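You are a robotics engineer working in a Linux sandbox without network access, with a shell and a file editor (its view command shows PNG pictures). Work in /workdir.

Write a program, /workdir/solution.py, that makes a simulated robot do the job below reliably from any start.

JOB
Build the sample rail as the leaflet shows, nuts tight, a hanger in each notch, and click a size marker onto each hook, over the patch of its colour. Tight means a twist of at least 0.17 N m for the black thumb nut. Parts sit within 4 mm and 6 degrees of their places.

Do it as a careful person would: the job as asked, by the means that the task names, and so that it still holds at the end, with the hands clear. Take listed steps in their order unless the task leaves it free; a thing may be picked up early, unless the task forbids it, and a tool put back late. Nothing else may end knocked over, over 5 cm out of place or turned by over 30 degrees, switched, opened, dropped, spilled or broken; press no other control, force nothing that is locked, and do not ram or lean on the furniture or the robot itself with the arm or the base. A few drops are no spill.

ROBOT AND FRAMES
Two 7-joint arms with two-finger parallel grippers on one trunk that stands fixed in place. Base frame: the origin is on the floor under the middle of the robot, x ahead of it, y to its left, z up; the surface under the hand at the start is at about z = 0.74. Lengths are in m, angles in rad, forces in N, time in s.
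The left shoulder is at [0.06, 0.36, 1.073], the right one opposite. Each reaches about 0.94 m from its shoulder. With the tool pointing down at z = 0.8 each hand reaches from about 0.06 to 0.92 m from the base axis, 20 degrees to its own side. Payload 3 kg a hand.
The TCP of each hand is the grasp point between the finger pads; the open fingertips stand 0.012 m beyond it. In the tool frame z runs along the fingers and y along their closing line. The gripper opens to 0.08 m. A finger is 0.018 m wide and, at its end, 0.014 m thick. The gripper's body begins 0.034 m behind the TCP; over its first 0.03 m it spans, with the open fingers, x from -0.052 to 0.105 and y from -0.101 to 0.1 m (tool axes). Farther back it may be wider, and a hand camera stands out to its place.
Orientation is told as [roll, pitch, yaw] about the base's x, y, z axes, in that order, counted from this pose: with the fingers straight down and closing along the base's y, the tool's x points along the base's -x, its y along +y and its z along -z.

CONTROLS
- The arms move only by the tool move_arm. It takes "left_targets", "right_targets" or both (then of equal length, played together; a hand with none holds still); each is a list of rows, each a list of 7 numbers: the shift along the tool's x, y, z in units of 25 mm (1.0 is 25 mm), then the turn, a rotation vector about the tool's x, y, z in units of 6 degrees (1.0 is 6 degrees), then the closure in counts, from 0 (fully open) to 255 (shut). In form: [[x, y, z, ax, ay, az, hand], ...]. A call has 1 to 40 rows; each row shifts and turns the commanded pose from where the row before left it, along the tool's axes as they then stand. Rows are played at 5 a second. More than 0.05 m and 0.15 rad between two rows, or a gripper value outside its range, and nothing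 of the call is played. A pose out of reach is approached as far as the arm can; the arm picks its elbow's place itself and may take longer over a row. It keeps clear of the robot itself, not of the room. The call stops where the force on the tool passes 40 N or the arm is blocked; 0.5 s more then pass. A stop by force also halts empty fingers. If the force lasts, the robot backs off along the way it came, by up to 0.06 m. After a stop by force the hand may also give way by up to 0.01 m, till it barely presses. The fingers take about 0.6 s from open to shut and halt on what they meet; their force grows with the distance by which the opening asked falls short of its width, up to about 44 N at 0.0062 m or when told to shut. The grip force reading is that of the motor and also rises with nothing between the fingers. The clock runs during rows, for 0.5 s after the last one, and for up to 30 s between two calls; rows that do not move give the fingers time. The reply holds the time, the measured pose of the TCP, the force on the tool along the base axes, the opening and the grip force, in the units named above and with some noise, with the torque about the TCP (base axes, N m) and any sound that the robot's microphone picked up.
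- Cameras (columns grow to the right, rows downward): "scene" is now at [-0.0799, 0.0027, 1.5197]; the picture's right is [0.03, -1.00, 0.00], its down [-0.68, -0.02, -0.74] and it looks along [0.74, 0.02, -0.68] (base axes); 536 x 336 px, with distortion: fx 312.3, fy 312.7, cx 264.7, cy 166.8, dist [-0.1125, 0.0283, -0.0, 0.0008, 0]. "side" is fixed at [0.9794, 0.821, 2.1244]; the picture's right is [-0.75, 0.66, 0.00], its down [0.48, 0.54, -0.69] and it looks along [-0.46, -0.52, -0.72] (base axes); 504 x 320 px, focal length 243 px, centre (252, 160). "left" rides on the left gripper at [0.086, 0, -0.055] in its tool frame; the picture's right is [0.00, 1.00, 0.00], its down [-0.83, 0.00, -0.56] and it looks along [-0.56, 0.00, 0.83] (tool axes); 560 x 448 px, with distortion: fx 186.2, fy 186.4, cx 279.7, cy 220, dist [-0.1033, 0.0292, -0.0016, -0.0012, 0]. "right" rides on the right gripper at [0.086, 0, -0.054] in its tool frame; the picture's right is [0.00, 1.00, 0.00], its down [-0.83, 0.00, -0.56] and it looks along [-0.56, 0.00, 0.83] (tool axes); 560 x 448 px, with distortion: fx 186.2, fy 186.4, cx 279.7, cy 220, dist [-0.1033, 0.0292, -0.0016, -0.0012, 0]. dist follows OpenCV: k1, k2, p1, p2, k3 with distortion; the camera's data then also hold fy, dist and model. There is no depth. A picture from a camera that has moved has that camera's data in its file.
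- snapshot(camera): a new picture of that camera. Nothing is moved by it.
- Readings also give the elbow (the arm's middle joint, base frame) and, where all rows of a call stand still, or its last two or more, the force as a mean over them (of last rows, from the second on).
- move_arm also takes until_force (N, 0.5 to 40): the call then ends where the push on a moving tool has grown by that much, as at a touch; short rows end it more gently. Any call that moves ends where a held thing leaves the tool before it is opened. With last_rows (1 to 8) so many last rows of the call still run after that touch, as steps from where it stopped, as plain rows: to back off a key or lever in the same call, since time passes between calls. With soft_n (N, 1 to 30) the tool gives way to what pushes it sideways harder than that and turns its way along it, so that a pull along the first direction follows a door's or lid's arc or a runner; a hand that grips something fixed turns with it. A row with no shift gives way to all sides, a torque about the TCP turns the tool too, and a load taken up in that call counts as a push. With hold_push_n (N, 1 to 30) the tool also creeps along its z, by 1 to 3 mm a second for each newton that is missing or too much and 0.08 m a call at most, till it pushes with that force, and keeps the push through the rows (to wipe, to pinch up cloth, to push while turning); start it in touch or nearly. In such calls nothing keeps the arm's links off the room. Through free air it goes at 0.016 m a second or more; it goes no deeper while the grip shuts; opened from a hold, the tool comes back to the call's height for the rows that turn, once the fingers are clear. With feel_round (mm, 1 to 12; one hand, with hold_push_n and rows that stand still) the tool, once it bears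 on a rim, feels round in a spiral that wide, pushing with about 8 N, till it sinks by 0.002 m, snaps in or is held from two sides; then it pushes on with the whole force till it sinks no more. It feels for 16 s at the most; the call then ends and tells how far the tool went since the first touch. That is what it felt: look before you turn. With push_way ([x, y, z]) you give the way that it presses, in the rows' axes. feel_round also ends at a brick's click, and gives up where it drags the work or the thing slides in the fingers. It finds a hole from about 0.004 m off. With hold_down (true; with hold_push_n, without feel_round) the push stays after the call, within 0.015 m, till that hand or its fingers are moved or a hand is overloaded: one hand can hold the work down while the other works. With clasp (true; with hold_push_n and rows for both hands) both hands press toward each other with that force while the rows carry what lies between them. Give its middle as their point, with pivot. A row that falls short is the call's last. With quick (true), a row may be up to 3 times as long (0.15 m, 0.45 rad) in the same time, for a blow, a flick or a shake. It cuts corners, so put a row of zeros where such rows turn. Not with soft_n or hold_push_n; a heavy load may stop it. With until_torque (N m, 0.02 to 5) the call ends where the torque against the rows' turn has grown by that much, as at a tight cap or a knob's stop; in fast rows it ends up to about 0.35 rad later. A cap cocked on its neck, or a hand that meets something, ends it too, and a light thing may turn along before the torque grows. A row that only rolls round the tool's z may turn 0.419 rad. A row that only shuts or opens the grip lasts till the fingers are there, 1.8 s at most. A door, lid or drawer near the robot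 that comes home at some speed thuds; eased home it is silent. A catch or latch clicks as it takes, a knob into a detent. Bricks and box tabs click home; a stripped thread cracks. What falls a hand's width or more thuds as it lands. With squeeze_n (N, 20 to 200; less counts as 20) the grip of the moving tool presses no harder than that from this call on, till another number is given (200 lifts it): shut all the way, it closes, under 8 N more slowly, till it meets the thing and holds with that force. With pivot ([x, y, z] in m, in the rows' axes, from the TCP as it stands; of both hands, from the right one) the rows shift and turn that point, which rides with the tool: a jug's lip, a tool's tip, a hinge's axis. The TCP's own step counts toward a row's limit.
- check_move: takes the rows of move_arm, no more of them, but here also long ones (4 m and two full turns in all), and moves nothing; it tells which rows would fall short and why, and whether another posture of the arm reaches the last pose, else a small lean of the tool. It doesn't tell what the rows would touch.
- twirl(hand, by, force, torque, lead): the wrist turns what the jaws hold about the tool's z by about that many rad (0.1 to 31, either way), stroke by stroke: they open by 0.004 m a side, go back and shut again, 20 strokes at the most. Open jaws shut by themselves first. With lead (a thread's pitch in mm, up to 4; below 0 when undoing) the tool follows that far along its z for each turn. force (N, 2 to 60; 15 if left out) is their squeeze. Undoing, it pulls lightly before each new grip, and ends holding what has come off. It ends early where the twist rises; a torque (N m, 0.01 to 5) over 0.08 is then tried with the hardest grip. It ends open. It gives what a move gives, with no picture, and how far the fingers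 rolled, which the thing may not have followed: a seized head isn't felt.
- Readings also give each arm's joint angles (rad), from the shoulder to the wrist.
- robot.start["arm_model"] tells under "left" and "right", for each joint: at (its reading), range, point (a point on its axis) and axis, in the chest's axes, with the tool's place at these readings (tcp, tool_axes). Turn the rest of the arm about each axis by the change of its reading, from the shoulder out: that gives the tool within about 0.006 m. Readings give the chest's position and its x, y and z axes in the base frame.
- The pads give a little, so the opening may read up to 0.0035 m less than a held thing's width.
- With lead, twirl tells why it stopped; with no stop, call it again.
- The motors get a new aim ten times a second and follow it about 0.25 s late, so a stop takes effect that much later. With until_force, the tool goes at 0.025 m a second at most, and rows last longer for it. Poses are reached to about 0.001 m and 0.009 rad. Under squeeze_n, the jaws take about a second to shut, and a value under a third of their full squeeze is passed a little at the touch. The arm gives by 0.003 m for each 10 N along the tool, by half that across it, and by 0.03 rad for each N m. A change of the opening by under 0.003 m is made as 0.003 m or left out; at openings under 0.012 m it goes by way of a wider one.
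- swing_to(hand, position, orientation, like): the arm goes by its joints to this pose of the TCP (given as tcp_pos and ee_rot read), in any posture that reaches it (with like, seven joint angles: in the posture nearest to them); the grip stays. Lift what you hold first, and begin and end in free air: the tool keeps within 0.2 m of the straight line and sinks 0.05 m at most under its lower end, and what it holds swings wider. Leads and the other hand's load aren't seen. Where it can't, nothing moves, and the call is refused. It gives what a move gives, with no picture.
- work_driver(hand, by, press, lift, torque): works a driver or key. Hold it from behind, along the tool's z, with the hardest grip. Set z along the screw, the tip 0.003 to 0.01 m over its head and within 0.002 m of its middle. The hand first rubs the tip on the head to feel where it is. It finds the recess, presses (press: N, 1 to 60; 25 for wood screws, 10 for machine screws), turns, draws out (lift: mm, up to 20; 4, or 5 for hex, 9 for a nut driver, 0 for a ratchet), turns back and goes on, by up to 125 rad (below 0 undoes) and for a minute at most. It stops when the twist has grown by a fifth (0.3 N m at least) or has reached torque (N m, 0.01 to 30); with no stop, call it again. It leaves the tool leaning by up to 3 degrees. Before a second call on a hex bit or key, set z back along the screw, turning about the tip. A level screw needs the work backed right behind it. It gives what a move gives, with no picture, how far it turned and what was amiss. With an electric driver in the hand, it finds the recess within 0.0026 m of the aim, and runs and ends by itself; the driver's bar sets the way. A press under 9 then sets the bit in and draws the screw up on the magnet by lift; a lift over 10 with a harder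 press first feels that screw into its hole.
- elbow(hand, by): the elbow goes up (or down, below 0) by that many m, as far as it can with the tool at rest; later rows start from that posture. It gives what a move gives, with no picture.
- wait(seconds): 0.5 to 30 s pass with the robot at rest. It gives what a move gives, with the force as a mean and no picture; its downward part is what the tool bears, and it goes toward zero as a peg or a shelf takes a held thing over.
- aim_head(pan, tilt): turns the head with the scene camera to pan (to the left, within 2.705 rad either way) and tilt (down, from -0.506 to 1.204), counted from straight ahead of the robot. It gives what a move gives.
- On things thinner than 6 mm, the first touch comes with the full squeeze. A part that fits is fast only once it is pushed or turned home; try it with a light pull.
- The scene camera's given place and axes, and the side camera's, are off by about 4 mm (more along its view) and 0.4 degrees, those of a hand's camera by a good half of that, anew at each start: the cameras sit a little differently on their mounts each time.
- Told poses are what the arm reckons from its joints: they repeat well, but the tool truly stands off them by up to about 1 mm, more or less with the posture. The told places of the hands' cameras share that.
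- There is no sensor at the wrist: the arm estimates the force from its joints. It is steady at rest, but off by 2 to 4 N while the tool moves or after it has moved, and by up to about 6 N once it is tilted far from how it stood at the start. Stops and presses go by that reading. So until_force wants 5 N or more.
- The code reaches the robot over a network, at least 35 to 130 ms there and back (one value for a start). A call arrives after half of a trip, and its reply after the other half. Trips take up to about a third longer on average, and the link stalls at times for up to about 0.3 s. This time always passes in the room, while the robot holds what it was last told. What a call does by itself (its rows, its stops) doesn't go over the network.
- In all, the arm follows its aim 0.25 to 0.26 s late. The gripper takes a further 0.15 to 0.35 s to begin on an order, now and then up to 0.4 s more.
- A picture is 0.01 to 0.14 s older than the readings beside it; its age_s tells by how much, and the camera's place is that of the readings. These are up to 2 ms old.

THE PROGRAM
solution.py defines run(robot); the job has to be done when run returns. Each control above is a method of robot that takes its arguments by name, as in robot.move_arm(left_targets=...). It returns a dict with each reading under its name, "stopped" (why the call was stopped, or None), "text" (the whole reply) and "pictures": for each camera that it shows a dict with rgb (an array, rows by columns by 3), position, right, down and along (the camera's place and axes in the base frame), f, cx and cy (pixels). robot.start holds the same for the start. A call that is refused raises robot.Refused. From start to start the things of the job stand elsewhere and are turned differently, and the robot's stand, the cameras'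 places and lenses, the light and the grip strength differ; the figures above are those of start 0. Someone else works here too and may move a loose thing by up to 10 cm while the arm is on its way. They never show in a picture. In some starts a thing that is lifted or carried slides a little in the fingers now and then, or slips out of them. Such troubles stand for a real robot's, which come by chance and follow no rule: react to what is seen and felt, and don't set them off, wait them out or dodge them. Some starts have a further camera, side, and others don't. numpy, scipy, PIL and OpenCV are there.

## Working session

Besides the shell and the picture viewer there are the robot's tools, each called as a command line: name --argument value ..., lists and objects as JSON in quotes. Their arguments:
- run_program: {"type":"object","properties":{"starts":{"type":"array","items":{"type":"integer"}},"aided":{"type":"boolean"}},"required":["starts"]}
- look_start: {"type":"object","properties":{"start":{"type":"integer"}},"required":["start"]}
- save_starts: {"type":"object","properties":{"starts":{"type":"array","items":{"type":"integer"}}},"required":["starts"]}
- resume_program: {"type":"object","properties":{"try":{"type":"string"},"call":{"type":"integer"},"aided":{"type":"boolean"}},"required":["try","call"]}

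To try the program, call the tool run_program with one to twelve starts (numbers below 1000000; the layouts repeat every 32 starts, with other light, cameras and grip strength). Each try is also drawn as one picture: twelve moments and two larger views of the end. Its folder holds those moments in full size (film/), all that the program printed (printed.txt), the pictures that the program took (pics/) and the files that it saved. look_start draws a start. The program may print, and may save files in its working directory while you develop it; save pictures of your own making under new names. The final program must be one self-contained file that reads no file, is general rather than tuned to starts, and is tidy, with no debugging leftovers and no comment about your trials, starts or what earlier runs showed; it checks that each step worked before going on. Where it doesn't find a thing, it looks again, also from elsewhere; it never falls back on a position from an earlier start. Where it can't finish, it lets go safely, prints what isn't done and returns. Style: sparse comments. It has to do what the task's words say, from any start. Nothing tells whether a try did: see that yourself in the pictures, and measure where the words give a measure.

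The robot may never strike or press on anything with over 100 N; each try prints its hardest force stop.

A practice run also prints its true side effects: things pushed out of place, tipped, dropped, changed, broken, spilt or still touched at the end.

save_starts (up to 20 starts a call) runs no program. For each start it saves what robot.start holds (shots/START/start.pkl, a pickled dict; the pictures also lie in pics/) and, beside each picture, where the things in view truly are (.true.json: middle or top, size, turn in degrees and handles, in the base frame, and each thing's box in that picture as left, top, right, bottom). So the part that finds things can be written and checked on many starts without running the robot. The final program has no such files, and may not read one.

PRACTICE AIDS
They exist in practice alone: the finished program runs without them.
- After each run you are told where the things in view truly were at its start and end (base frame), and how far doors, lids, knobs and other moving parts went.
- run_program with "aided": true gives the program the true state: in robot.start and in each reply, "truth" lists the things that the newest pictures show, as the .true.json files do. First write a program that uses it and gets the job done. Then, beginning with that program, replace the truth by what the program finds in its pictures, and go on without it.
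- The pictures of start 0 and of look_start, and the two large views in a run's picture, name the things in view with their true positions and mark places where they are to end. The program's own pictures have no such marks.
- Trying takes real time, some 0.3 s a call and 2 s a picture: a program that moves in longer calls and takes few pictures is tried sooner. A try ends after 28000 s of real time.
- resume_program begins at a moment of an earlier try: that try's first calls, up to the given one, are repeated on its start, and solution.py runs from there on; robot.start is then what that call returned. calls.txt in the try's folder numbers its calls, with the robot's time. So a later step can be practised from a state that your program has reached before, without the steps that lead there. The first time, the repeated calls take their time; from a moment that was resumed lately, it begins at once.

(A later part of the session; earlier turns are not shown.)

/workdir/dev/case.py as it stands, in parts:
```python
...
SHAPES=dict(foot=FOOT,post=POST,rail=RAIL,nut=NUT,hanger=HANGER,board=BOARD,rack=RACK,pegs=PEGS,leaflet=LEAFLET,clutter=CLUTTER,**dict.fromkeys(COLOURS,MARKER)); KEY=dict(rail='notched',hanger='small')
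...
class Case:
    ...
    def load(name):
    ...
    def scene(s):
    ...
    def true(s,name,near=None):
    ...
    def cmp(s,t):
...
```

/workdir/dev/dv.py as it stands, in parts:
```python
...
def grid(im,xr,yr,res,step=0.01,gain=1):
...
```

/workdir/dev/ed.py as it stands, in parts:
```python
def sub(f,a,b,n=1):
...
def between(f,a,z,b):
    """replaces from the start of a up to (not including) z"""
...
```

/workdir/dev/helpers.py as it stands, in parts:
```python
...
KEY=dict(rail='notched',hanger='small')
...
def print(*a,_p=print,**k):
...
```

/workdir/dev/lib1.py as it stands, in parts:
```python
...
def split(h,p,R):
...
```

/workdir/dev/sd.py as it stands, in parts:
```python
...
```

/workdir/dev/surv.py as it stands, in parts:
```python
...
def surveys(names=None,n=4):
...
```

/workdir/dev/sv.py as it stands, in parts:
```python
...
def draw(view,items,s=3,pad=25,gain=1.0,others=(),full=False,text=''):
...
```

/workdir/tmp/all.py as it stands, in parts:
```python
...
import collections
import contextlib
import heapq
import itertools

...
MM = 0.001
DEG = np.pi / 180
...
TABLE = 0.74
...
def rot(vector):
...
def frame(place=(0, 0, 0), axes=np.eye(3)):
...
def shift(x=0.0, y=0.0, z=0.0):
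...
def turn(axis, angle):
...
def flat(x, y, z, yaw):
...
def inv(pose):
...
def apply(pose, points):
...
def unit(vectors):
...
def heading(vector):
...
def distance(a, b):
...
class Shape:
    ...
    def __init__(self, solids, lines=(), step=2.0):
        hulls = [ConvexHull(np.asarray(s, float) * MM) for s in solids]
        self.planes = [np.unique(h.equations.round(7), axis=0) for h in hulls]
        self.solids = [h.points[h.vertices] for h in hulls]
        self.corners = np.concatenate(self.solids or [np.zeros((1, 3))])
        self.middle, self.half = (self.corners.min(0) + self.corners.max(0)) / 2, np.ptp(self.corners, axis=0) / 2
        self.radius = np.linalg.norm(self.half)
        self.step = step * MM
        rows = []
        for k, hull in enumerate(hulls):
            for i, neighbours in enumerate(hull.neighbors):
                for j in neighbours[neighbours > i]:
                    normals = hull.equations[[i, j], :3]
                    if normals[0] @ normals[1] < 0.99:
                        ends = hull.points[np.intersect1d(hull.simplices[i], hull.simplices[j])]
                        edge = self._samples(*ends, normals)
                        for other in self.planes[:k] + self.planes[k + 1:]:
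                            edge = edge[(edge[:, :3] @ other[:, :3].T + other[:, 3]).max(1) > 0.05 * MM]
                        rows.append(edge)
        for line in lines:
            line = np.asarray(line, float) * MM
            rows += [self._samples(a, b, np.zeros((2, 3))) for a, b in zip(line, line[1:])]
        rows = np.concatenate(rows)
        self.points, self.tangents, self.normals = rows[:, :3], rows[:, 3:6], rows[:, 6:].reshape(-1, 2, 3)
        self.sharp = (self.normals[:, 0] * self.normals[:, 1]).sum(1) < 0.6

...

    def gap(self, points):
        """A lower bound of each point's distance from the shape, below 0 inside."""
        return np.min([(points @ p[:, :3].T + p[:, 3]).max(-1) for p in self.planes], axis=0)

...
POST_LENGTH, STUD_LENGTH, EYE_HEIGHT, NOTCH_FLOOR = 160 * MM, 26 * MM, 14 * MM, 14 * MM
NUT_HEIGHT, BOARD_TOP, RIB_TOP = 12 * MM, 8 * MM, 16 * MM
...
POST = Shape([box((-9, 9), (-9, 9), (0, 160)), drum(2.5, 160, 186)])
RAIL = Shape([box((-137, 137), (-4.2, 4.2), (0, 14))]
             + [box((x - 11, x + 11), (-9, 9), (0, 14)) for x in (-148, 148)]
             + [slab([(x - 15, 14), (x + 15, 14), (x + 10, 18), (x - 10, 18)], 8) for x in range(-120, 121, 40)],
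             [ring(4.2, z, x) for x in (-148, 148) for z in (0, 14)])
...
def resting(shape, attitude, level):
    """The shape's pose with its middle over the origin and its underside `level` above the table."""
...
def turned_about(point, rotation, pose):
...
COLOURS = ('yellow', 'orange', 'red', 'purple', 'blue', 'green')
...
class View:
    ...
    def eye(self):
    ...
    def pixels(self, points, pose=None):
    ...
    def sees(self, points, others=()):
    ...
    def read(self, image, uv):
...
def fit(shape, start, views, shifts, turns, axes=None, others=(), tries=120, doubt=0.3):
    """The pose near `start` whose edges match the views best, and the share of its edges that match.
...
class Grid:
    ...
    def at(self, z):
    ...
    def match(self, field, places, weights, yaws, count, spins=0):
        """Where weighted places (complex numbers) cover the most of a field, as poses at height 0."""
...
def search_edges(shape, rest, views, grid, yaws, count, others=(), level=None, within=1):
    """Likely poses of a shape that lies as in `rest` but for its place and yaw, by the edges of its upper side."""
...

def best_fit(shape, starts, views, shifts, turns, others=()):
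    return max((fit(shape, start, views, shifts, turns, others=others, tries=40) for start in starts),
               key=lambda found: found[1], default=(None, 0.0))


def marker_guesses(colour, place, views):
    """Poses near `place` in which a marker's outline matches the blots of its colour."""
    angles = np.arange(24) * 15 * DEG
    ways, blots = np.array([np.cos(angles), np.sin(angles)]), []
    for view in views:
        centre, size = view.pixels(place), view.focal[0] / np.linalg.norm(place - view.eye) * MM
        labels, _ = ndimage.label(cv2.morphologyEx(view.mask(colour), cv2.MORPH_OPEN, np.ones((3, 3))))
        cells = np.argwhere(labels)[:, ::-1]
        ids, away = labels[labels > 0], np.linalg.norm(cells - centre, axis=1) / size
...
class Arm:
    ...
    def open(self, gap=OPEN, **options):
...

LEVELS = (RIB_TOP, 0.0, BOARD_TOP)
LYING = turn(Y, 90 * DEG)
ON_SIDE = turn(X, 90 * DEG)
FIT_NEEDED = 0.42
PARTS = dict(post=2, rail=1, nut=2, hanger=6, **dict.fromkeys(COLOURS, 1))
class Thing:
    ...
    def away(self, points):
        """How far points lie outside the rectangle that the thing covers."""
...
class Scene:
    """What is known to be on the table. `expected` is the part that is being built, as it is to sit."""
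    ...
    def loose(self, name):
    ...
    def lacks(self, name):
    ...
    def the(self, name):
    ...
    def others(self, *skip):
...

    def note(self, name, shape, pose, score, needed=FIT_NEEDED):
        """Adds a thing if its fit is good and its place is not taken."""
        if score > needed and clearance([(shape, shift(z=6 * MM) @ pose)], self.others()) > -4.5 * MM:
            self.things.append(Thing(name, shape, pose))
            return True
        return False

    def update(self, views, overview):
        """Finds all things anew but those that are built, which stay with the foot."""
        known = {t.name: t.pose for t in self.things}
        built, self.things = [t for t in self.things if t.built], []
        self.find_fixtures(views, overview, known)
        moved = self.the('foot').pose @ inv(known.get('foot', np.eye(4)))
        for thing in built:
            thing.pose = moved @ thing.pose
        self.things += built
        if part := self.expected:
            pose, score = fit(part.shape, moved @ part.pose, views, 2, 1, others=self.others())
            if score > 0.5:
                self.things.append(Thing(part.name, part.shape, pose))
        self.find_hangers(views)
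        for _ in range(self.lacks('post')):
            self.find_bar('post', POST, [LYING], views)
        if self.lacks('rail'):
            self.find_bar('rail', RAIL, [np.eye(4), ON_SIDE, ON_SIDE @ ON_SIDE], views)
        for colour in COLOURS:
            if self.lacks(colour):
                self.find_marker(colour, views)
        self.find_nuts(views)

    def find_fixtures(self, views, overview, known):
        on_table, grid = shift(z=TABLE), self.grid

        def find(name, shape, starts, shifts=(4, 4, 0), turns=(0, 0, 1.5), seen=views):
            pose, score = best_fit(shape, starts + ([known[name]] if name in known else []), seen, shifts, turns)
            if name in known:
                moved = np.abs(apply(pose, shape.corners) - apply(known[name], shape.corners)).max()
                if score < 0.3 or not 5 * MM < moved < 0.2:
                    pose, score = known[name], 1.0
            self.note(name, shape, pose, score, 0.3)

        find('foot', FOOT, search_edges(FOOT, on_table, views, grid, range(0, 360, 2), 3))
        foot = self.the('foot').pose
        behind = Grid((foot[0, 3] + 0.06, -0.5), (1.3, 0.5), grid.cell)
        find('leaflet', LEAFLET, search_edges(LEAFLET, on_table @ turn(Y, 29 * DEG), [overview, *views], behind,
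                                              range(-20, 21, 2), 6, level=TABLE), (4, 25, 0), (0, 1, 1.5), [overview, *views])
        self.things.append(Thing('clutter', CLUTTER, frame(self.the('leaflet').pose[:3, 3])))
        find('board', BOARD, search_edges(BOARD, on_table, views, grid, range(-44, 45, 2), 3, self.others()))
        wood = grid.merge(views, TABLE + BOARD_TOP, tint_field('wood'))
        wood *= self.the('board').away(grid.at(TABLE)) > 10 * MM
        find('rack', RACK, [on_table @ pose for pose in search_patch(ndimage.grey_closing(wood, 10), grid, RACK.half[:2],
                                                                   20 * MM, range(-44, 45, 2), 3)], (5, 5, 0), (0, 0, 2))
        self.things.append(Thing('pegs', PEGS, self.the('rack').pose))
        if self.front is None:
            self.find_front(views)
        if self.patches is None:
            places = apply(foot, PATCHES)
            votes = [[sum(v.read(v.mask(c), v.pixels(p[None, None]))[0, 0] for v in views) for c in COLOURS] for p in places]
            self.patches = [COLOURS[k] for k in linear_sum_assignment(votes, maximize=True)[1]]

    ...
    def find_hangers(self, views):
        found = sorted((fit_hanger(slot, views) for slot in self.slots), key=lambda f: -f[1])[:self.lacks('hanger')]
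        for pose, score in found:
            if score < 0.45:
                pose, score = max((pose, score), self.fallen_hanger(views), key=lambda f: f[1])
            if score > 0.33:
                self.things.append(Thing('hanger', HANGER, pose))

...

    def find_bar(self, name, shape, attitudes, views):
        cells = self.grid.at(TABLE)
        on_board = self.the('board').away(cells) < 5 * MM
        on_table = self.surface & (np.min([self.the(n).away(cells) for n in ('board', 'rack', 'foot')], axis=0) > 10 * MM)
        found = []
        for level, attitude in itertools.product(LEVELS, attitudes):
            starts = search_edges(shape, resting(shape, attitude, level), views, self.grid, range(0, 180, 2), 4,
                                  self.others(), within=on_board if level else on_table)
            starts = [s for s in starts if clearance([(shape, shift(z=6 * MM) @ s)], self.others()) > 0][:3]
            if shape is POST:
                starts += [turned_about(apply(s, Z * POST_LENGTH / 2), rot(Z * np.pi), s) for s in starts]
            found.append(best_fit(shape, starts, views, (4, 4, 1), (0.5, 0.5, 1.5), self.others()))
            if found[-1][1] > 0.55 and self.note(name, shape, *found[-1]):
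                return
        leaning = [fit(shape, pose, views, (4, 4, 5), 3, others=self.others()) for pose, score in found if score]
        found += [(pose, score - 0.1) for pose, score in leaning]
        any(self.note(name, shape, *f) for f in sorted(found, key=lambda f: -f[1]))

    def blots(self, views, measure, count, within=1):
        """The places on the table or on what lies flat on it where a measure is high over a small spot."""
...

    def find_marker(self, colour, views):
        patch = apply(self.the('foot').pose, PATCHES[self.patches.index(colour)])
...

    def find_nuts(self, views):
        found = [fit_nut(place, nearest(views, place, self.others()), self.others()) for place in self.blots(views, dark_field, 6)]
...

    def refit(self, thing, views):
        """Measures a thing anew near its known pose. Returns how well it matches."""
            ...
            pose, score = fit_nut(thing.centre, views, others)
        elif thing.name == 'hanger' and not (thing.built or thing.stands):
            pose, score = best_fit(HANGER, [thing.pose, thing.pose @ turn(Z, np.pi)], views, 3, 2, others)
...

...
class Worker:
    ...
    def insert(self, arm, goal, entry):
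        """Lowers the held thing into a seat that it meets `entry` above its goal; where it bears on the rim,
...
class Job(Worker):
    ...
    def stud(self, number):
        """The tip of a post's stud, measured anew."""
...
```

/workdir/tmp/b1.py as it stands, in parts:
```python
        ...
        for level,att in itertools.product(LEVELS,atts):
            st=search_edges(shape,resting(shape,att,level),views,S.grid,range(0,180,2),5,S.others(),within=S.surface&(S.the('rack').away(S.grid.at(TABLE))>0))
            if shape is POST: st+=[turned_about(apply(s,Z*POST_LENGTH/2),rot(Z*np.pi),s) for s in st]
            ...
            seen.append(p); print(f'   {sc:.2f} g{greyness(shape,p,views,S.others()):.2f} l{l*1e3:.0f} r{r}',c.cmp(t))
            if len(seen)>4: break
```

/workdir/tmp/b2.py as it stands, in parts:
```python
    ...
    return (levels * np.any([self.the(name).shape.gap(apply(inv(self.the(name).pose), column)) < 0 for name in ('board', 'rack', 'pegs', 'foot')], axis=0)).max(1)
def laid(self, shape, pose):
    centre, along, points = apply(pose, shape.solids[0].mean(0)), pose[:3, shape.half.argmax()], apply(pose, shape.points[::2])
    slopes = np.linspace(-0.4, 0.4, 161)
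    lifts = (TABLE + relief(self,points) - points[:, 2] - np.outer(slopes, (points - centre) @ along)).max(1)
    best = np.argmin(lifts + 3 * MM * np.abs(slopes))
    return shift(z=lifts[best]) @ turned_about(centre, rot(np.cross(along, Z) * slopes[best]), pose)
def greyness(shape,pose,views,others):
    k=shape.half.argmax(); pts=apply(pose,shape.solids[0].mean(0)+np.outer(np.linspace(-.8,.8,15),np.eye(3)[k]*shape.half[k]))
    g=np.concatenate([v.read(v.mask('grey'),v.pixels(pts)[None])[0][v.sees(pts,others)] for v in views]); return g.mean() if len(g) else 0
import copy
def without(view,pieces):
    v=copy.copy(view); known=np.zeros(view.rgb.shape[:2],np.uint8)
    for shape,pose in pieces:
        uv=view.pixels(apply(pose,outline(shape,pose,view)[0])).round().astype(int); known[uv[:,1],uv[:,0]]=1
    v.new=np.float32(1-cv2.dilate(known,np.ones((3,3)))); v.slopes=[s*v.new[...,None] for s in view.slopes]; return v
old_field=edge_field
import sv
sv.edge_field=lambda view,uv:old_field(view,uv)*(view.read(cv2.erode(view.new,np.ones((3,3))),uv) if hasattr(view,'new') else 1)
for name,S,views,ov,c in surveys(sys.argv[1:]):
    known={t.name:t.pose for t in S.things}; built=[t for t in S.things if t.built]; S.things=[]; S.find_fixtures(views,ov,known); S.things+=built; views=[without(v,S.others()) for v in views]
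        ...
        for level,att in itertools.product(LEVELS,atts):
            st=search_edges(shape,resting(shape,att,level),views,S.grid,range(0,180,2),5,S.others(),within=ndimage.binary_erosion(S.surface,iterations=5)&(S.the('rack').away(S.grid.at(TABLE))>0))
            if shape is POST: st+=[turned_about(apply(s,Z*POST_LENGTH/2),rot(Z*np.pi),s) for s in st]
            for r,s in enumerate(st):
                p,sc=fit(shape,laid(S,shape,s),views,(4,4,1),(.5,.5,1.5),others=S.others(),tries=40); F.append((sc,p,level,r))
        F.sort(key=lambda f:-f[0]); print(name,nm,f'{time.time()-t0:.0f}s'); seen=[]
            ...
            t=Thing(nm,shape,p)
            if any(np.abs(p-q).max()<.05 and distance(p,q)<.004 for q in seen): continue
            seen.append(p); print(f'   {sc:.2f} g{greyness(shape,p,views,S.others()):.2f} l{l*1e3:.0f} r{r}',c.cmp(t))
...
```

```bash
cd /workdir && python - <<'E'
s=open('tmp/b1.py').read()
s=s.replace("for name,S,views","""import copy
def crosswise(shape):
    t=copy.copy(shape); keep=np.abs(unit(shape.tangents)[:,shape.half.argmax()])<.95
    keep|=(shape.points[:,2]>.16)|(np.abs(shape.points[:,0])>.137)
    for n in('points','tangents','normals','sharp'): setattr(t,n,getattr(shape,n)[keep])
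    return t
for name,S,views""")
s=s.replace("within=S.surface&","within=ndimage.binary_erosion(S.surface,iterations=5)&")
s=s.replace("F.append((sc,p,level,r))","e=fit(crosswise(shape),p,views,.3,0,others=S.others(),tries=4)[1]; F.append(((sc+e)/2,p,level,f'{r} {sc:.2f} {e:.2f}'))")
s=s.replace("len(seen)>4","len(seen)>3").replace("np.abs(p-q).max()<.05 and distance(p,q)<.004","abs(p[2,2]-q[2,2])<.3 and np.linalg.norm(apply(p,shape.middle)-apply(q,shape.middle))<.004")
open('tmp/b2.py','w').write(s)
E
python tmp/b2.py 226 231 233 241 255 i0 i3 | cut -c1-100
```

```text
226_survey0 rail 15s
   0.58 g0.80 l16 r3 0.60 0.56 rail [796, -204, 763] y178 t0 err[0.7, -0.3, -1.6] /y-2 t0
   0.44 g0.94 l0 r3 0.48 0.40 rail [795, -204, 762] y-2 t180 err[0.2, -0.3, -3.2] /y-2 t0
   0.38 g0.98 l8 r4 0.50 0.27 rail [661, 23, 755] y93 t2 err[-133.8, 226.9, -10.5] /y-2 t0
   0.37 g0.24 l0 r2 0.45 0.30 rail [788, -180, 754] y-2 t1 err[-7.1, 24.4, -10.5] /y-2 t0
226_survey0 post 5s
   0.58 g0.85 l8 r6 0.66 0.51 post [750, -299, 764] y-6 t90 err[0.5, 0.3, -1.3] /y-92 t90
   0.58 g1.00 l0 r0 0.67 0.49 post [710, -60, 756] y115 t90 err[1.0, -0.1, -1.9] /y-54 t90
   0.43 g0.84 l0 r2 0.59 0.28 post [724, -298, 764] y-3 t90 err[-25.5, 1.1, -1.5] /y-92 t90
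   0.43 g1.00 l0 r5 0.61 0.25 post [689, -75, 756] y145 t90 err[-20.1, -15.4, -1.9] /y-54 t90
231_survey0 rail 13s
   0.70 g0.82 l8 r2 0.69 0.71 rail [755, -202, 766] y0 t0 err[0.3, 0.4, 0.6] /y0 t0
   0.56 g0.92 l8 r3 0.55 0.56 rail [755, -202, 763] y0 t180 err[0.2, 0.4, -1.9] /y0 t0
   0.46 g1.00 l16 r0 0.53 0.39 rail [604, 36, 757] y91 t0 err[-151.4, 238.4, -8.4] /y0 t0
   0.45 g1.00 l8 r0 0.52 0.37 rail [604, 28, 757] y91 t0 err[-151.2, 229.7, -8.0] /y0 t0
231_survey0 post 5s
   0.65 g1.00 l0 r0 0.73 0.56 post [615, 124, 758] y35 t90 err[-0.7, -0.8, 0.1] /y-178 t90
   0.50 g1.00 l16 r5 0.65 0.35 post [616, 98, 758] y22 t90 err[0.1, -26.7, 0.1] /y-178 t90
   0.38 g0.65 l16 r4 0.41 0.35 post [711, -206, 765] y-41 t90 err[47.4, -86.3, -76.7] /y2 t0
   0.38 g0.17 l8 r9 0.47 0.30 post [810, -188, 764] y23 t90 err[145.8, -68.0, -77.6] /y2 t0
233_survey0 rail 15s
   0.55 g0.75 l16 r3 0.56 0.54 rail [773, -200, 766] y174 t0 err[-1.6, -0.1, 1.1] /y-6 t0
   0.42 g0.86 l8 r3 0.44 0.39 rail [773, -200, 764] y174 t180 err[-1.6, -0.1, -1.5] /y-6 t0
   0.36 g0.73 l8 r3 0.43 0.28 rail [763, -199, 766] y174 t0 err[-12.1, 1.0, 0.7] /y-6 t0
   0.33 g1.00 l8 r0 0.44 0.22 rail [614, 37, 759] y93 t1 err[-161.4, 237.0, -5.7] /y-6 t0
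241_survey0 rail 13s
   0.69 g0.66 l16 r3 0.69 0.68 rail [754, -302, 765] y-0 t0 err[-0.5, -0.1, -0.3] /y0 t0
   0.54 g0.90 l8 r2 0.58 0.50 rail [754, -302, 763] y-0 t179 err[-0.8, 0.4, -1.6] /y0 t0
   0.44 g0.75 l0 r2 0.45 0.44 rail [755, -306, 762] y-0 t90 err[-0.2, -4.2, -3.1] /y0 t0
   0.42 g0.85 l0 r3 0.52 0.31 rail [747, -302, 764] y-0 t179 err[-8.3, 0.4, -1.5] /y0 t0
241_survey0 post 5s
   0.66 g1.00 l0 r5 0.67 0.64 post [658, -261, 748] y18 t90 err[-0.3, -0.3, -0.8] /y88 t90
   0.45 g1.00 l0 r6 0.58 0.33 post [632, -260, 748] y141 t90 err[-26.2, 0.7, -1.0] /y88 t90
   0.44 g0.00 l8 r9 0.47 0.41 post [682, -285, 763] y35 t90 err[23.9, -23.5, 14.0] /y88 t90
   0.40 g0.78 l8 r3 0.48 0.32 post [802, -307, 764] y-169 t90 err[144.5, -45.9, 15.3] /y88 t90
255_survey0 rail 15s
   0.58 g1.00 l16 r4 0.58 0.57 rail [701, -91, 758] y47 t0 err[-0.1, 1.0, -0.2] /y47 t0
   0.47 g1.00 l8 r2 0.51 0.43 rail [701, -91, 762] y47 t180 err[0.5, 0.9, 3.6] /y47 t0
   0.40 g0.97 l8 r1 0.46 0.33 rail [705, -97, 756] y46 t90 err[4.3, -4.6, -2.4] /y47 t0
   0.33 g0.99 l16 r1 0.41 0.26 rail [705, 67, 760] y88 t0 err[4.2, 159.2, 1.9] /y47 t0
i0 rail 14s
   0.37 g0.00 l0 r0 0.47 0.27 rail [747, -175, 744] y0 t179 err[15.9, -37.8, -4.8] /y-1 t90
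   0.36 g1.00 l16 r0 0.53 0.19 rail [932, 26, 759] y90 t180 err[201.3, 162.6, 10.2] /y-1 t90
   0.34 g1.00 l16 r1 0.50 0.18 rail [933, 55, 759] y86 t177 err[201.6, 192.2, 9.8] /y-1 t90
   0.33 g0.62 l16 r2 0.39 0.26 rail [747, -255, 767] y1 t180 err[15.8, -118.1, 18.2] /y-1 t90
i0 post 5s
   0.64 g0.87 l8 r7 0.67 0.61 post [713, -298, 764] y5 t90 err[-0.5, -0.3, -1.0] /y-90 t90
   0.61 g0.96 l8 r8 0.70 0.52 post [713, -251, 764] y-37 t90 err[-0.2, -0.7, -1.3] /y-90 t90
   0.46 g0.95 l8 r6 0.63 0.30 post [687, -251, 764] y-67 t90 err[-26.3, -0.6, -1.4] /y-90 t90
   0.46 g0.88 l16 r6 0.59 0.32 post [686, -298, 764] y5 t90 err[-26.6, -0.2, -1.2] /y-90 t90
i3 rail 14s
   0.61 g0.96 l16 r4 0.63 0.59 rail [837, -200, 766] y-0 t0 err[1.3, -0.6, 0.9] /y0 t0
   0.47 g0.98 l8 r0 0.51 0.43 rail [836, -200, 763] y-0 t180 err[0.1, -0.6, -1.9] /y0 t0
   0.42 g0.97 l16 r2 0.51 0.34 rail [834, -196, 768] y-0 t180 err[-2.4, 3.4, 2.9] /y0 t0
   0.42 g0.27 l0 r1 0.52 0.33 rail [798, -176, 749] y0 t180 err[-38.2, 22.7, -15.9] /y0 t0
i3 post 6s
   0.64 g0.75 l16 r8 0.75 0.53 post [764, -298, 766] y16 t90 err[0.7, -0.1, 0.8] /y-90 t90
   0.61 g0.85 l16 r7 0.74 0.48 post [764, -250, 765] y-63 t90 err[0.7, -0.5, 0.1] /y-90 t90
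   0.46 g0.75 l16 r6 0.66 0.25 post [738, -298, 766] y13 t90 err[-25.5, -0.1, 0.7] /y-90 t90
   0.44 g0.86 l16 r5 0.66 0.23 post [738, -250, 765] y-32 t90 err[-25.3, -0.5, 0.2] /y-90 t90
```

```bash
cd /workdir && python - <<'E'
import sys; sys.path.insert(0,'dev')
from ed import *
sub('g','''        rows = np.concatenate(rows)
        self.points,''','''        rows = np.concatenate(rows)
        self.rows = rows
        self.points,''') if 0 else None
sub('g','import contextlib\n','import contextlib\nimport copy\n')
sub('g','''    def gap(self, points):''','''    def details(self):
        """A bar without the long edges of its body, which any straight line would match."""
        length, rest = self.half.argmax(), copy.copy(self)
        body = self.solids[0][:, length]
        keep = (np.abs(unit(self.tangents)[:, length]) < 0.95) | (np.abs(self.points[:, length] - body.mean()) > np.ptp(body) / 2)
        rest.points, rest.tangents, rest.normals, rest.sharp = (a[keep] for a in (self.points, self.tangents, self.normals, self.sharp))
        return rest

    def gap(self, points):''')
sub('f','def marker_guesses','''def match_bar(shape, start, views, others, shifts=(4, 4, 1), turns=(0.5, 0.5, 1.5)):
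    pose, score = fit(shape, start, views, shifts, turns, others=others, tries=40)
    return pose, (score + fit(shape.details(), pose, views, 0.3, 0, others=others, tries=4)[1]) / 2


def marker_guesses''')
between('s','LEVELS =','FIT_NEEDED','''LYING = {POST: [turn(Y, angle * DEG) for angle in (90, -90)], RAIL: [turn(X, angle * DEG) for angle in (0, 90, 180, 270)]}
''')
sub('s','''    def note(self''','''    def laid(self, shape, pose):
        """A level bar's pose once it has come to rest on what lies under it."""
        centre, along, points = apply(pose, shape.solids[0].mean(0)), pose[:3, shape.half.argmax()], apply(pose, shape.points[::2])
        levels, slopes = np.arange(2, 41, 2) * MM, np.linspace(-0.4, 0.4, 161)
        columns = points[:, None] * (1, 1, 0) + Z * (TABLE + levels[:, None] - 1 * MM)
        filled = [t.shape.gap(apply(inv(t.pose), columns)) < 0 for t in map(self.the, ('board', 'rack', 'pegs', 'foot'))]
        ground = TABLE + (levels * np.any(filled, axis=0)).max(1)
        lifts = (ground - points[:, 2] - np.outer(slopes, (points - centre) @ along)).max(1)
        best = np.argmin(lifts + 3 * MM * np.abs(slopes))
        return shift(z=lifts[best]) @ turned_about(centre, rot(np.cross(along, Z) * slopes[best]), pose)

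    def note(self''')
between('s','    def update(self','    def find_fixtures','''    def update(self, views, overview):
        """Finds all things anew but those that are built, which stay with the foot."""
        known = {t.name: t.pose for t in self.things}
        lay = {name: self.loose(name) for name in PARTS}
        built, self.things = [t for t in self.things if t.built], []
        self.find_fixtures(views, overview, known)
        moved = self.the('foot').pose @ inv(known.get('foot', np.eye(4)))
        for thing in built:
            thing.pose = moved @ thing.pose
        self.things += built
        if self.expected:
            self.find_at_seat(self.expected, moved @ self.expected.pose, views)
        self.find_hangers(views)
        for name, shape in (('post', POST), ('rail', RAIL)):
            for _ in range(self.lacks(name)):
                self.find_bar(name, shape, views, lay[name])
        for colour in filter(self.lacks, COLOURS):
            self.find_marker(colour, views, lay[colour])
        if self.lacks('nut'):
            self.find_nuts(views, lay['nut'])

    def find_at_seat(self, part, seat, views):
        """The part that was being built may be in its seat, or the rail stuck on the tip of a stud."""
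        starts = [seat] + [seat @ shift(z=STUD_LENGTH / 2) @ turn(Y, tilt * DEG) for tilt in (-5, 5) if part.shape is RAIL]
        pose, score = best_fit(part.shape, starts, views, 2, 1, self.others())
        if score > 0.5:
            self.things.append(Thing(part.name, part.shape, pose))

''')
between('s','    def find_bar(self','    def blots','''    def fit_bar(self, shape, pose, views, others):
        """A post or the rail near a pose, whichever way it lies there."""
        middle = shape.solids[0].mean(0)
        place = flat(*apply(pose, middle), heading(pose[:3, shape.half.argmax()]))
        found = [match_bar(shape, self.laid(shape, place @ attitude @ frame(-middle)), views, others) for attitude in LYING[shape]]
        leaning = [match_bar(shape, start, views, others, 4, 3) for start in (pose, max(found, key=score_of)[0])]
        return max(found + [(pose, score - 0.06) for pose, score in leaning], key=score_of)

    def find_bar(self, name, shape, views, last_seen):
        def guesses():
            yield from (thing.pose for thing in last_seen)
            for level, zone, count in ((RIB_TOP, board < 5 * MM, 3), (0, inner & (np.minimum(board, foot) > 10 * MM), 3),
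                                       (BOARD_TOP, inner, 10), (0, inner, 10)):
                for attitude in LYING[shape][:2]:
                    yield from search_edges(shape, resting(shape, attitude, level), views, self.grid, range(0, 180, 2), count,
                                            self.others(), within=zone)

        board, foot, rack = (self.the(fixture).away(self.grid.at(TABLE)) for fixture in ('board', 'foot', 'rack'))
        inner, found, tried = ndimage.binary_erosion(self.surface, iterations=5) & (rack > 0), [], []
        for guess in guesses():
            centre = apply(guess, shape.middle)
            if all(np.linalg.norm(centre - other) > 6 * MM for other in tried):
                tried.append(centre)
                found.append(self.fit_bar(shape, guess, views, self.others()))
                if self.note(name, shape, *found[-1], 0.54):
                    return
        any(self.note(name, shape, *f) for f in sorted(found, key=score_of, reverse=True))

''')
sub('f','''def best_fit(shape''','''def score_of(found):
    return found[1]


def best_fit(shape''')
sub('f','key=lambda found: found[1], default','key=score_of, default')
sub('s','key=lambda f: -f[1])','key=score_of, reverse=True)',0)
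sub('s','key=lambda f: f[1])','key=score_of)',0)
sub('s','def find_marker(self, colour, views):','def find_marker(self, colour, views, last_seen):')
sub('s','def find_nuts(self, views):','def find_nuts(self, views, last_seen):')
sub('s','''        elif thing.name == 'hanger' and not (thing.built or thing.stands):''','''        elif thing.shape in LYING and not thing.built:
            pose, score = self.fit_bar(thing.shape, thing.pose, views, others)
        elif thing.name == 'hanger' and not (thing.built or thing.stands):''')
E
cat > dev/tsurv.py <<'E'
"""runs Scene.update on the survey cases: tsurv.py KINDS [cases]"""
import sys; sys.path.insert(0,'/workdir/dev')
from surv import *
kinds=sys.argv[1].split(','); 
if 'marker' in kinds: kinds+=COLOURS
note=Scene.note
def n2(self,name,shape,pose,score,*a):
    r=note(self,name,shape,pose,score,*a)
    if r: self.things[-1].score=score
    return r
Scene.note=n2
for name,S,views,ov,c in surveys([a for a in sys.argv[2:] if a!='9'],9 if '9' in sys.argv else 4):
    t0=time.time(); S.update(views,ov); print(name,f'{time.time()-t0:.0f}s lacks',[n for n in PARTS if S.lacks(n)])
    for t in S.things:
        if t.name in kinds and not t.built: print(f"    {getattr(t,'score',0):.2f}",c.cmp(t))
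E
(python dev/tsurv.py post,rail 2 > tmp/o1.txt 2>&1 &) ; python dev/tsurv.py post,rail i > tmp/o2.txt 2>&1; sleep 20; cat tmp/o1.txt tmp/o2.txt | cut -c1-100
```

```text
226_survey0 40s lacks []
    0.58 post [750, -299, 764] y-3 t90 err[0.5, 0.4, -1.2] /y-92 t90
    0.58 post [710, -60, 756] y111 t90 err[0.9, -0.2, -1.9] /y-54 t90
    0.58 rail [796, -204, 763] y178 t0 err[0.7, -0.3, -1.6] /y-2 t0
227_survey0 17s lacks ['nut']
229_survey0 18s lacks []
231_survey0 41s lacks []
    0.65 post [615, 124, 758] y35 t90 err[-0.7, -0.8, 0.1] /y-178 t90
    0.70 rail [755, -202, 766] y0 t0 err[0.3, 0.4, 0.6] /y0 t0
233_survey0 21s lacks []
    0.55 rail [773, -200, 766] y174 t0 err[-1.7, -0.1, 1.1] /y-6 t0
241_survey0 57s lacks []
    0.66 post [658, -261, 748] y-162 t90 err[-0.3, -0.3, -0.8] /y88 t90
    0.69 rail [754, -302, 765] y-0 t0 err[-0.5, -0.1, -0.3] /y0 t0
250_survey0 19s lacks []
    0.00 rail [642, 12, 932] y86 t6 err[-0.1, 0.3, 1.0] /y86 t5
255_survey0 57s lacks []
    0.58 rail [701, -91, 758] y47 t0 err[-0.1, 1.0, -0.2] /y47 t0
i0 144s lacks []
    0.61 post [713, -251, 764] y-34 t90 err[-0.3, -0.7, -1.2] /y-90 t90
    0.64 post [712, -298, 764] y5 t90 err[-0.5, -0.3, -1.0] /y-90 t90
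    0.49 rail [731, -138, 751] y-1 t90 err[-0.3, -1.0, 2.0] /y-1 t90
i3 26s lacks []
    0.61 post [764, -250, 765] y-49 t90 err[0.8, -0.4, 0.2] /y-90 t90
    0.64 post [764, -298, 766] y13 t90 err[0.6, -0.1, 0.8] /y-90 t90
    0.55 rail [837, -200, 766] y-0 t6 err[1.0, -1.2, 0.8] /y0 t0
i4 20s lacks []
    0.67 post [696, -351, 765] y-64 t90 err[-0.7, -0.3, -0.3] /y-87 t90
    0.60 post [698, -399, 764] y-69 t90 err[-0.6, -0.5, -0.5] /y-87 t90
    0.62 rail [736, -301, 765] y3 t0 err[-0.2, 0.1, 0.1] /y3 t0
i5 27s lacks []
    0.60 post [765, -178, 766] y99 t90 err[-0.9, 0.9, 1.0] /y-99 t90
    0.59 post [757, -225, 766] y148 t90 err[-1.6, 0.7, 0.8] /y-99 t90
    0.62 rail [815, -137, 766] y171 t0 err[-1.2, 0.5, 0.9] /y-9 t0
i7 24s lacks []
    0.64 post [714, -253, 766] y-43 t90 err[0.9, -2.8, 0.5] /y-90 t90
    0.64 post [714, -300, 767] y-2 t90 err[0.8, -2.3, 1.5] /y-90 t90
    0.59 rail [756, -205, 765] y0 t0 err[1.0, -2.9, 0.3] /y0 t0
i10 18s lacks []
    0.62 post [711, -350, 767] y1 t90 err[-1.7, -0.2, 2.5] /y-90 t90
    0.63 post [712, -398, 766] y-31 t89 err[-0.9, -0.3, 0.9] /y-90 t90
    0.59 rail [757, -302, 768] y0 t0 err[2.1, 0.0, 3.3] /y0 t0
i11 13s lacks []
    0.66 post [702, -345, 766] y-23 t90 err[-0.7, 1.6, 1.3] /y-90 t90
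    0.66 post [703, -394, 764] y-25 t89 err[-0.1, 1.5, -0.7] /y-90 t90
    0.59 rail [745, -297, 767] y0 t0 err[-0.3, 2.0, 2.1] /y0 t0
i20 15s lacks []
    0.66 post [695, -209, 766] y9 t90 err[0.6, 0.8, 1.1] /y-85 t90
    0.65 post [699, -257, 766] y-24 t90 err[1.0, 0.9, 0.9] /y-85 t90
    0.70 rail [693, -147, 766] y9 t0 err[0.3, 0.7, 1.3] /y-171 t0
i25 15s lacks []
    0.69 post [714, -252, 766] y-40 t90 err[0.6, -1.8, 0.6] /y-90 t90
    0.69 post [713, -299, 766] y21 t90 err[0.2, -1.2, 1.4] /y-90 t90
    0.69 rail [755, -204, 766] y-0 t0 err[0.4, -1.9, 1.0] /y0 t0
i26 15s lacks []
    0.66 post [734, -294, 766] y-148 t90 err[-0.2, 1.5, 0.9] /y-93 t90
    0.70 post [732, -342, 765] y92 t90 err[0.6, 0.1, 0.5] /y-93 t90
    0.62 rail [779, -248, 766] y177 t0 err[0.8, 0.7, 0.6] /y-3 t0
```

```bash
cd /workdir; cat > dev/tclose.py <<'E'
"""refit on close cases from perturbed truth: tclose.py KINDS"""
import sys; sys.path.insert(0,'/workdir/dev')
from case import *
rng=np.random.default_rng(1); ims=[]
for f in sorted(glob.glob('/workdir/cases/*close*.pkl')):
    c=Case.load(f); q=c.rec['truth']; nm=next(n for n in('post','nut','rail') if KEY.get(n,n) in q['name'])
    if nm not in sys.argv[1].split(','): continue
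    for k in range(2):
        S=c.scene(); S.things=[t for t in S.things if t.name!=nm or t.built]; sh=SHAPES[nm]; p=np.array(q['centre'])+rng.normal(size=3)*(.003,.003,.001)
        yaw=(q['yaw']+rng.normal())*DEG
        pose=flat(*p,yaw+90*DEG)@LYING[POST][0] if nm=='post' else flat(*p,yaw)@turn(X,np.pi*k)
        t=Thing(nm,sh,pose@frame(-sh.middle)); S.things.append(t); t0=time.time(); s=S.refit(t,c.views)
        print(f.split('/')[-1][:-4],f'{time.time()-t0:.0f}s {s:.2f}',c.cmp(t))
    ims+=[cv2.resize(draw(v,[(sh,t.pose)],s=3,pad=40,gain=1.5,text=f.split('/')[-1][:-4]),(260,260)) for v in c.views]
while len(ims)%6: ims.append(ims[0]*0)
cv2.imwrite('/workdir/tmp/a.png',np.vstack([np.hstack(ims[k:k+6]) for k in range(0,len(ims),6)]))
E
python dev/tclose.py post,rail; python dev/tclose.py nut
```

```text
226_close1 1s 0.79 post [709, -60, 759] y-62 t90 err[0.3, 0.5, 1.0] /y-54 t90
226_close1 0s 0.79 post [709, -60, 759] y-62 t90 err[0.3, 0.5, 1.0] /y-54 t90
226_close2 1s 0.80 post [751, -298, 765] y7 t90 err[0.5, 0.6, 0.0] /y-92 t90
226_close2 1s 0.80 post [751, -298, 765] y8 t90 err[0.5, 0.6, 0.0] /y-92 t90
226_close3 1s 0.71 rail [796, -204, 765] y-2 t0 err[0.9, 0.3, 0.0] /y-2 t0
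226_close3 1s 0.71 rail [796, -204, 765] y-2 t0 err[0.9, 0.3, 0.0] /y-2 t0
231_close1 1s 0.66 post [614, 118, 759] y-118 t90 err[-1.6, -6.6, 1.0] /y-178 t90
231_close1 0s 0.65 post [614, 122, 759] y-148 t90 err[-1.7, -3.0, 1.0] /y-178 t90
231_close2 1s 0.73 rail [755, -202, 765] y0 t0 err[0.4, 0.2, 0.0] /y0 t0
231_close2 1s 0.73 rail [755, -202, 765] y0 t0 err[0.4, 0.2, 0.0] /y0 t0
233_close1 1s 0.65 rail [774, -200, 765] y-6 t0 err[-1.0, 0.4, 0.0] /y-6 t0
233_close1 1s 0.65 rail [774, -200, 765] y-6 t0 err[-1.0, 0.4, 0.0] /y-6 t0
241_close1 1s 0.46 post [658, -262, 749] y84 t90 err[-0.3, -0.8, 0.0] /y88 t90
241_close1 0s 0.29 post [660, -263, 750] y177 t90 err[2.2, -1.5, 0.9] /y88 t90
241_close2 1s 0.71 rail [755, -303, 765] y-0 t0 err[-0.3, -0.7, 0.0] /y0 t0
241_close2 1s 0.71 rail [755, -303, 765] y-0 t0 err[-0.3, -0.7, 0.0] /y0 t0
250_close1 1s 0.57 rail [643, 12, 931] y86 t6 err[0.8, 0.4, -0.4] /y86 t5
250_close1 1s 0.49 rail [643, 11, 929] y86 t175 err[0.9, -1.4, -2.5] /y86 t5
255_close1 1s 0.74 rail [701, -91, 759] y47 t0 err[0.2, 1.3, 1.0] /y47 t0
255_close1 1s 0.74 rail [701, -91, 759] y47 t0 err[0.2, 1.3, 1.0] /y47 t0
226_close4 1s 0.76 nut [903, -253, 754] y0 t0 err[-1.1, 0.1, 0.0] /y178 t0
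226_close4 0s 0.76 nut [903, -253, 754] y-0 t0 err[-1.1, 0.1, 0.0] /y178 t0
226_close5 1s 0.69 nut [806, -385, 754] y-0 t0 err[-0.7, -0.0, 0.0] /y-18 t0
226_close5 0s 0.69 nut [806, -385, 754] y0 t0 err[-0.7, 0.0, 0.0] /y-18 t0
227_close1 1s 0.63 nut [698, -164, 747] y0 t7 err[0.4, -1.4, 1.4] /y96 t0
227_close1 0s 0.63 nut [698, -165, 747] y0 t7 err[0.2, -1.5, 1.4] /y96 t0
229_close1 0s 0.00 nut [678, 231, 761] y10 t0 err[-8.1, -5.7, -0.2] /y10 t90
229_close1 0s 0.20 nut [687, 238, 763] y9 t180 err[0.6, 0.7, 2.1] /y10 t90
231_close3 1s 0.78 nut [861, -263, 754] y-0 t0 err[-0.4, -0.0, 0.0] /y57 t0
231_close3 0s 0.78 nut [861, -263, 754] y0 t0 err[-0.4, -0.0, 0.0] /y57 t0
231_close4 1s 0.73 nut [668, -394, 751] y-0 t26 err[0.0, 0.3, 2.6] /y-84 t25
231_close4 0s 0.73 nut [668, -394, 751] y-0 t26 err[0.0, 0.3, 2.6] /y-84 t25
233_close2 1s 0.63 nut [877, -257, 754] y-0 t0 err[-2.1, 0.9, 0.0] /y174 t0
233_close2 0s 0.63 nut [877, -257, 754] y-0 t0 err[-2.1, 0.9, 0.0] /y174 t0
233_close3 1s 0.70 nut [871, -311, 754] y0 t0 err[-2.6, -0.1, 0.0] /y174 t0
233_close3 0s 0.70 nut [871, -311, 754] y-0 t0 err[-2.6, -0.1, 0.0] /y174 t0
241_close3 1s 0.80 nut [855, -360, 754] y-0 t0 err[-0.9, -0.8, 0.0] /y48 t0
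241_close3 0s 0.80 nut [855, -360, 754] y-0 t0 err[-0.9, -0.8, 0.0] /y48 t0
241_close4 1s 0.74 nut [869, -477, 754] y-0 t0 err[-1.1, -0.6, 0.0] /y-170 t0
241_close4 0s 0.74 nut [869, -477, 754] y-0 t0 err[-1.1, -0.6, 0.0] /y-170 t0
250_close2 1s 0.77 nut [885, -302, 754] y-0 t0 err[0.5, -0.7, 0.0] /y177 t0
250_close2 0s 0.77 nut [885, -302, 754] y0 t0 err[0.5, -0.7, 0.0] /y177 t0
250_close3 1s 0.79 nut [882, -356, 754] y0 t0 err[0.5, -0.7, 0.0] /y177 t0
250_close3 0s 0.79 nut [882, -356, 754] y-0 t0 err[0.5, -0.7, 0.0] /y177 t0
255_close2 1s 0.74 nut [864, -248, 754] y0 t0 err[-0.8, 0.0, 0.0] /y180 t0
255_close2 0s 0.74 nut [864, -248, 754] y-0 t0 err[-0.8, 0.0, 0.0] /y180 t0
255_close3 1s 0.70 nut [864, -302, 754] y-0 t0 err[-0.9, 0.2, 0.0] /y180 t0
255_close3 0s 0.70 nut [864, -302, 754] y0 t0 err[-0.9, 0.2, 0.0] /y180 t0
```

View /workdir/tmp/a.png

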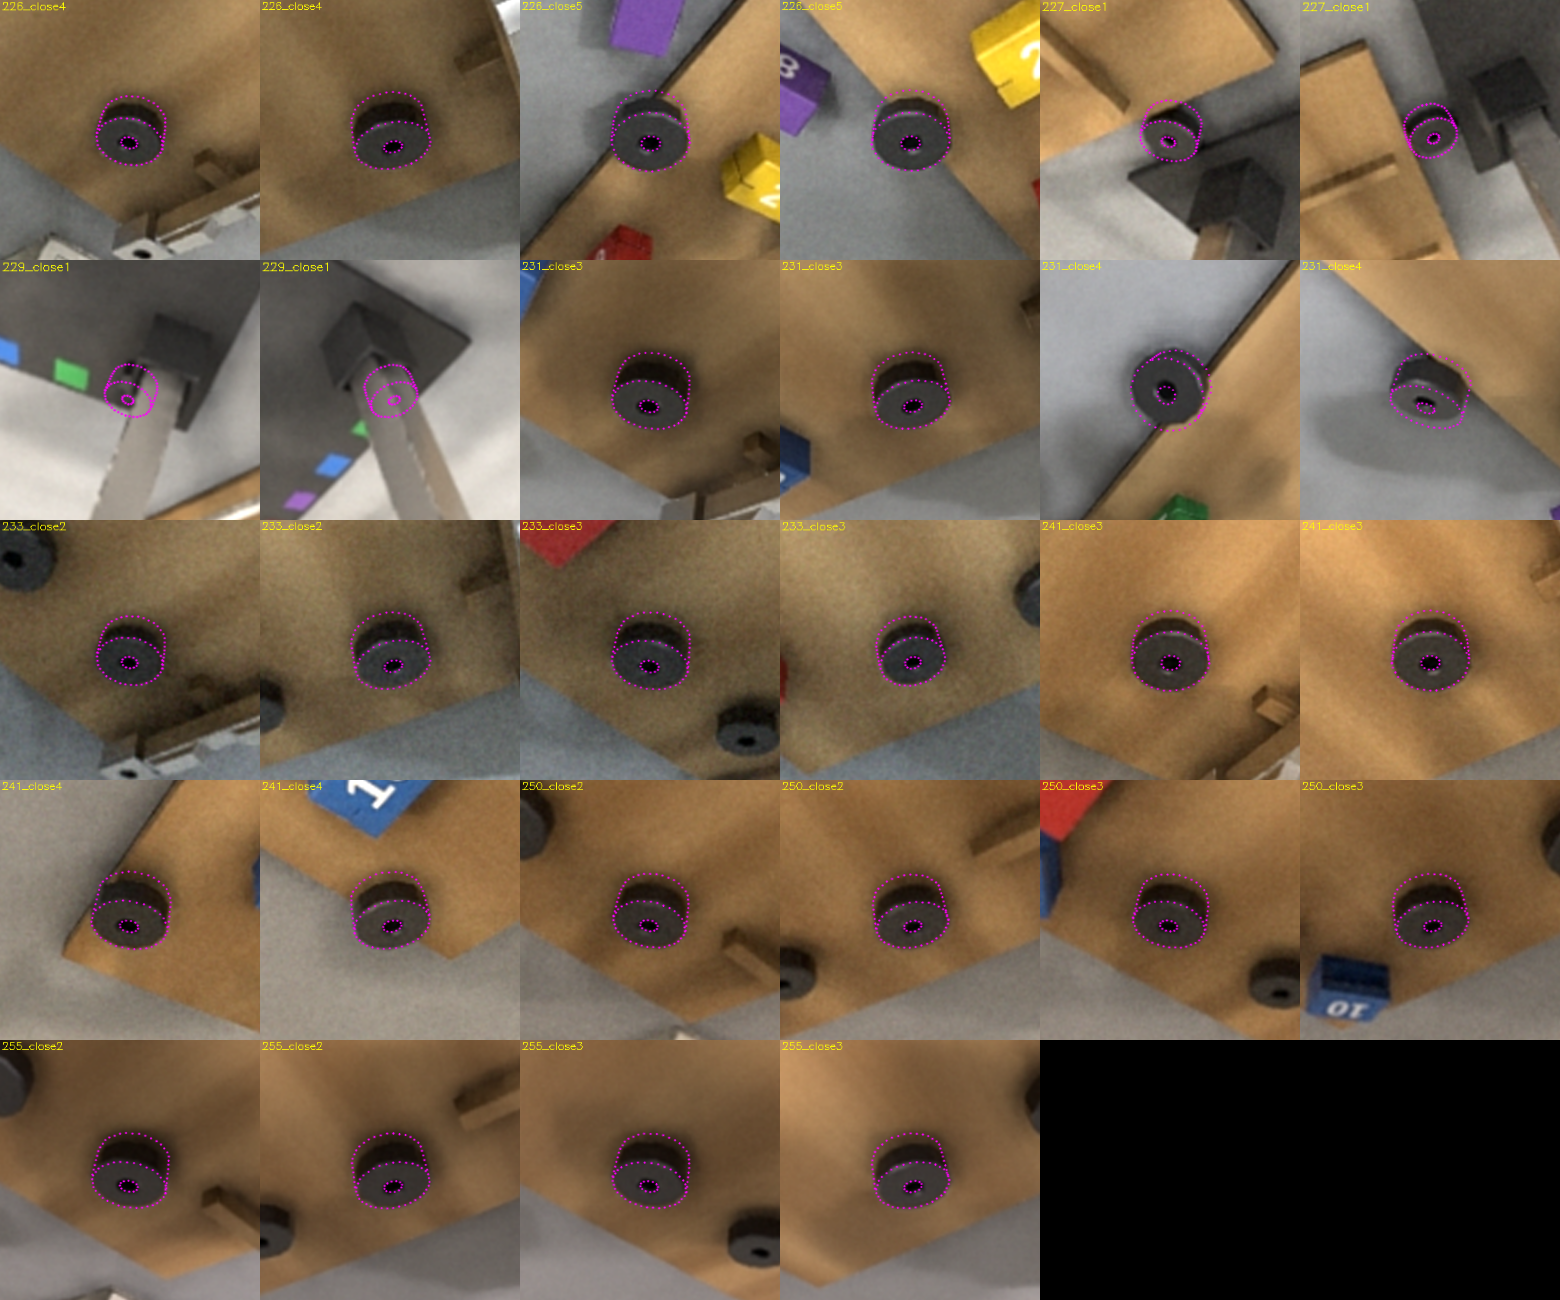

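```bash
cd /workdir && cat > tmp/n1.py <<'E'
import sys; sys.path.insert(0,'/workdir/dev')
from case import *
ims=[]
for n in('229_survey0','227_survey0','229_close1','227_close1','231_close4'):
    c=Case.load(n)
    for q in c.true('nut'):
        if n=='229_survey0': print(q)
        p=np.array(q['centre'])
        for k,v in enumerate(c.views):
            d=np.linalg.norm(v.eye-p)
            if v.sees(p[None])[0] and (d<.2 or n=='229_survey0' and q['tilt']>45 and d<.42):
                uv=v.pixels(p); r=int(.028*v.focal[0]/apply(inv(v.pose),p)[2])
                im=cv2.getRectSubPix(v.rgb,(2*r,2*r),tuple(map(float,uv))); im=(255*(np.clip(cv2.resize(im,(260,260),interpolation=cv2.INTER_CUBIC),0,255)/255)**.6).astype(np.uint8)[:,:,::-1].copy()
                cv2.putText(im,f'{n} {k} el{np.arcsin((v.eye-p)[2]/d)/DEG:.0f}',(2,12),0,.45,(0,255,255)); ims.append(im)
ims=ims[:18]
while len(ims)%6: ims.append(ims[0]*0)
cv2.imwrite('/workdir/tmp/a.png',np.vstack([np.hstack(ims[k:k+6]) for k in range(0,len(ims),6)]))
E
python tmp/n1.py; grep -h "judge nut" runs/02[0-2]*/log.txt | awk '{print $NF}' | sort | uniq -c; python - <<'E'
import pickle,glob,collections
C=collections.Counter()
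for f in glob.glob('/workdir/runs/0[12]*/end_truth.pkl'):
    for q in pickle.load(open(f,'rb')):
        if 'nut' in q['name']: C[round(q['centre'][2],3),q['tilt']]+=1
print(C)
C=collections.Counter()
import json
for i in range(32):
    for q in {tuple(q['centre']):q for cam in('scene','right') for q in (lambda d:d if isinstance(d,list) else d.get('things',d))(json.load(open(f'/workdir/shots/{i}/pics/000_{cam}.true.json'))) if 'nut' in q['name']}.values(): C[q['centre'][2],q['tilt']]+=1
print(C)
E
```

```text
{'name': 'black thumb nut', 'centre': [0.686, 0.237, 0.761], 'size': [0.025, 0.025, 0.012], 'yaw': 10.0, 'tilt': 90, 'foot_top_z': [0.744, 0.777]}
{'name': 'black thumb nut', 'centre': [0.701, -0.046, 0.929], 'size': [0.025, 0.025, 0.012], 'yaw': 59.0, 'tilt': 0, 'foot_top_z': [0.923, 0.935]}
     65 0
      6 1
      1 90
Counter({(0.929, 0): 44, (0.754, 0): 13, (0.929, 1): 6, (0.929, 180): 2, (0.755, 0): 1, (0.761, 90): 1, (0.748, 23): 1, (0.746, 0): 1, (0.746, 180): 1})
Counter({(0.754, 0): 58, (0.748, 21): 2, (0.748, 25): 1, (0.746, 0): 1, (0.748, 20): 1})
```

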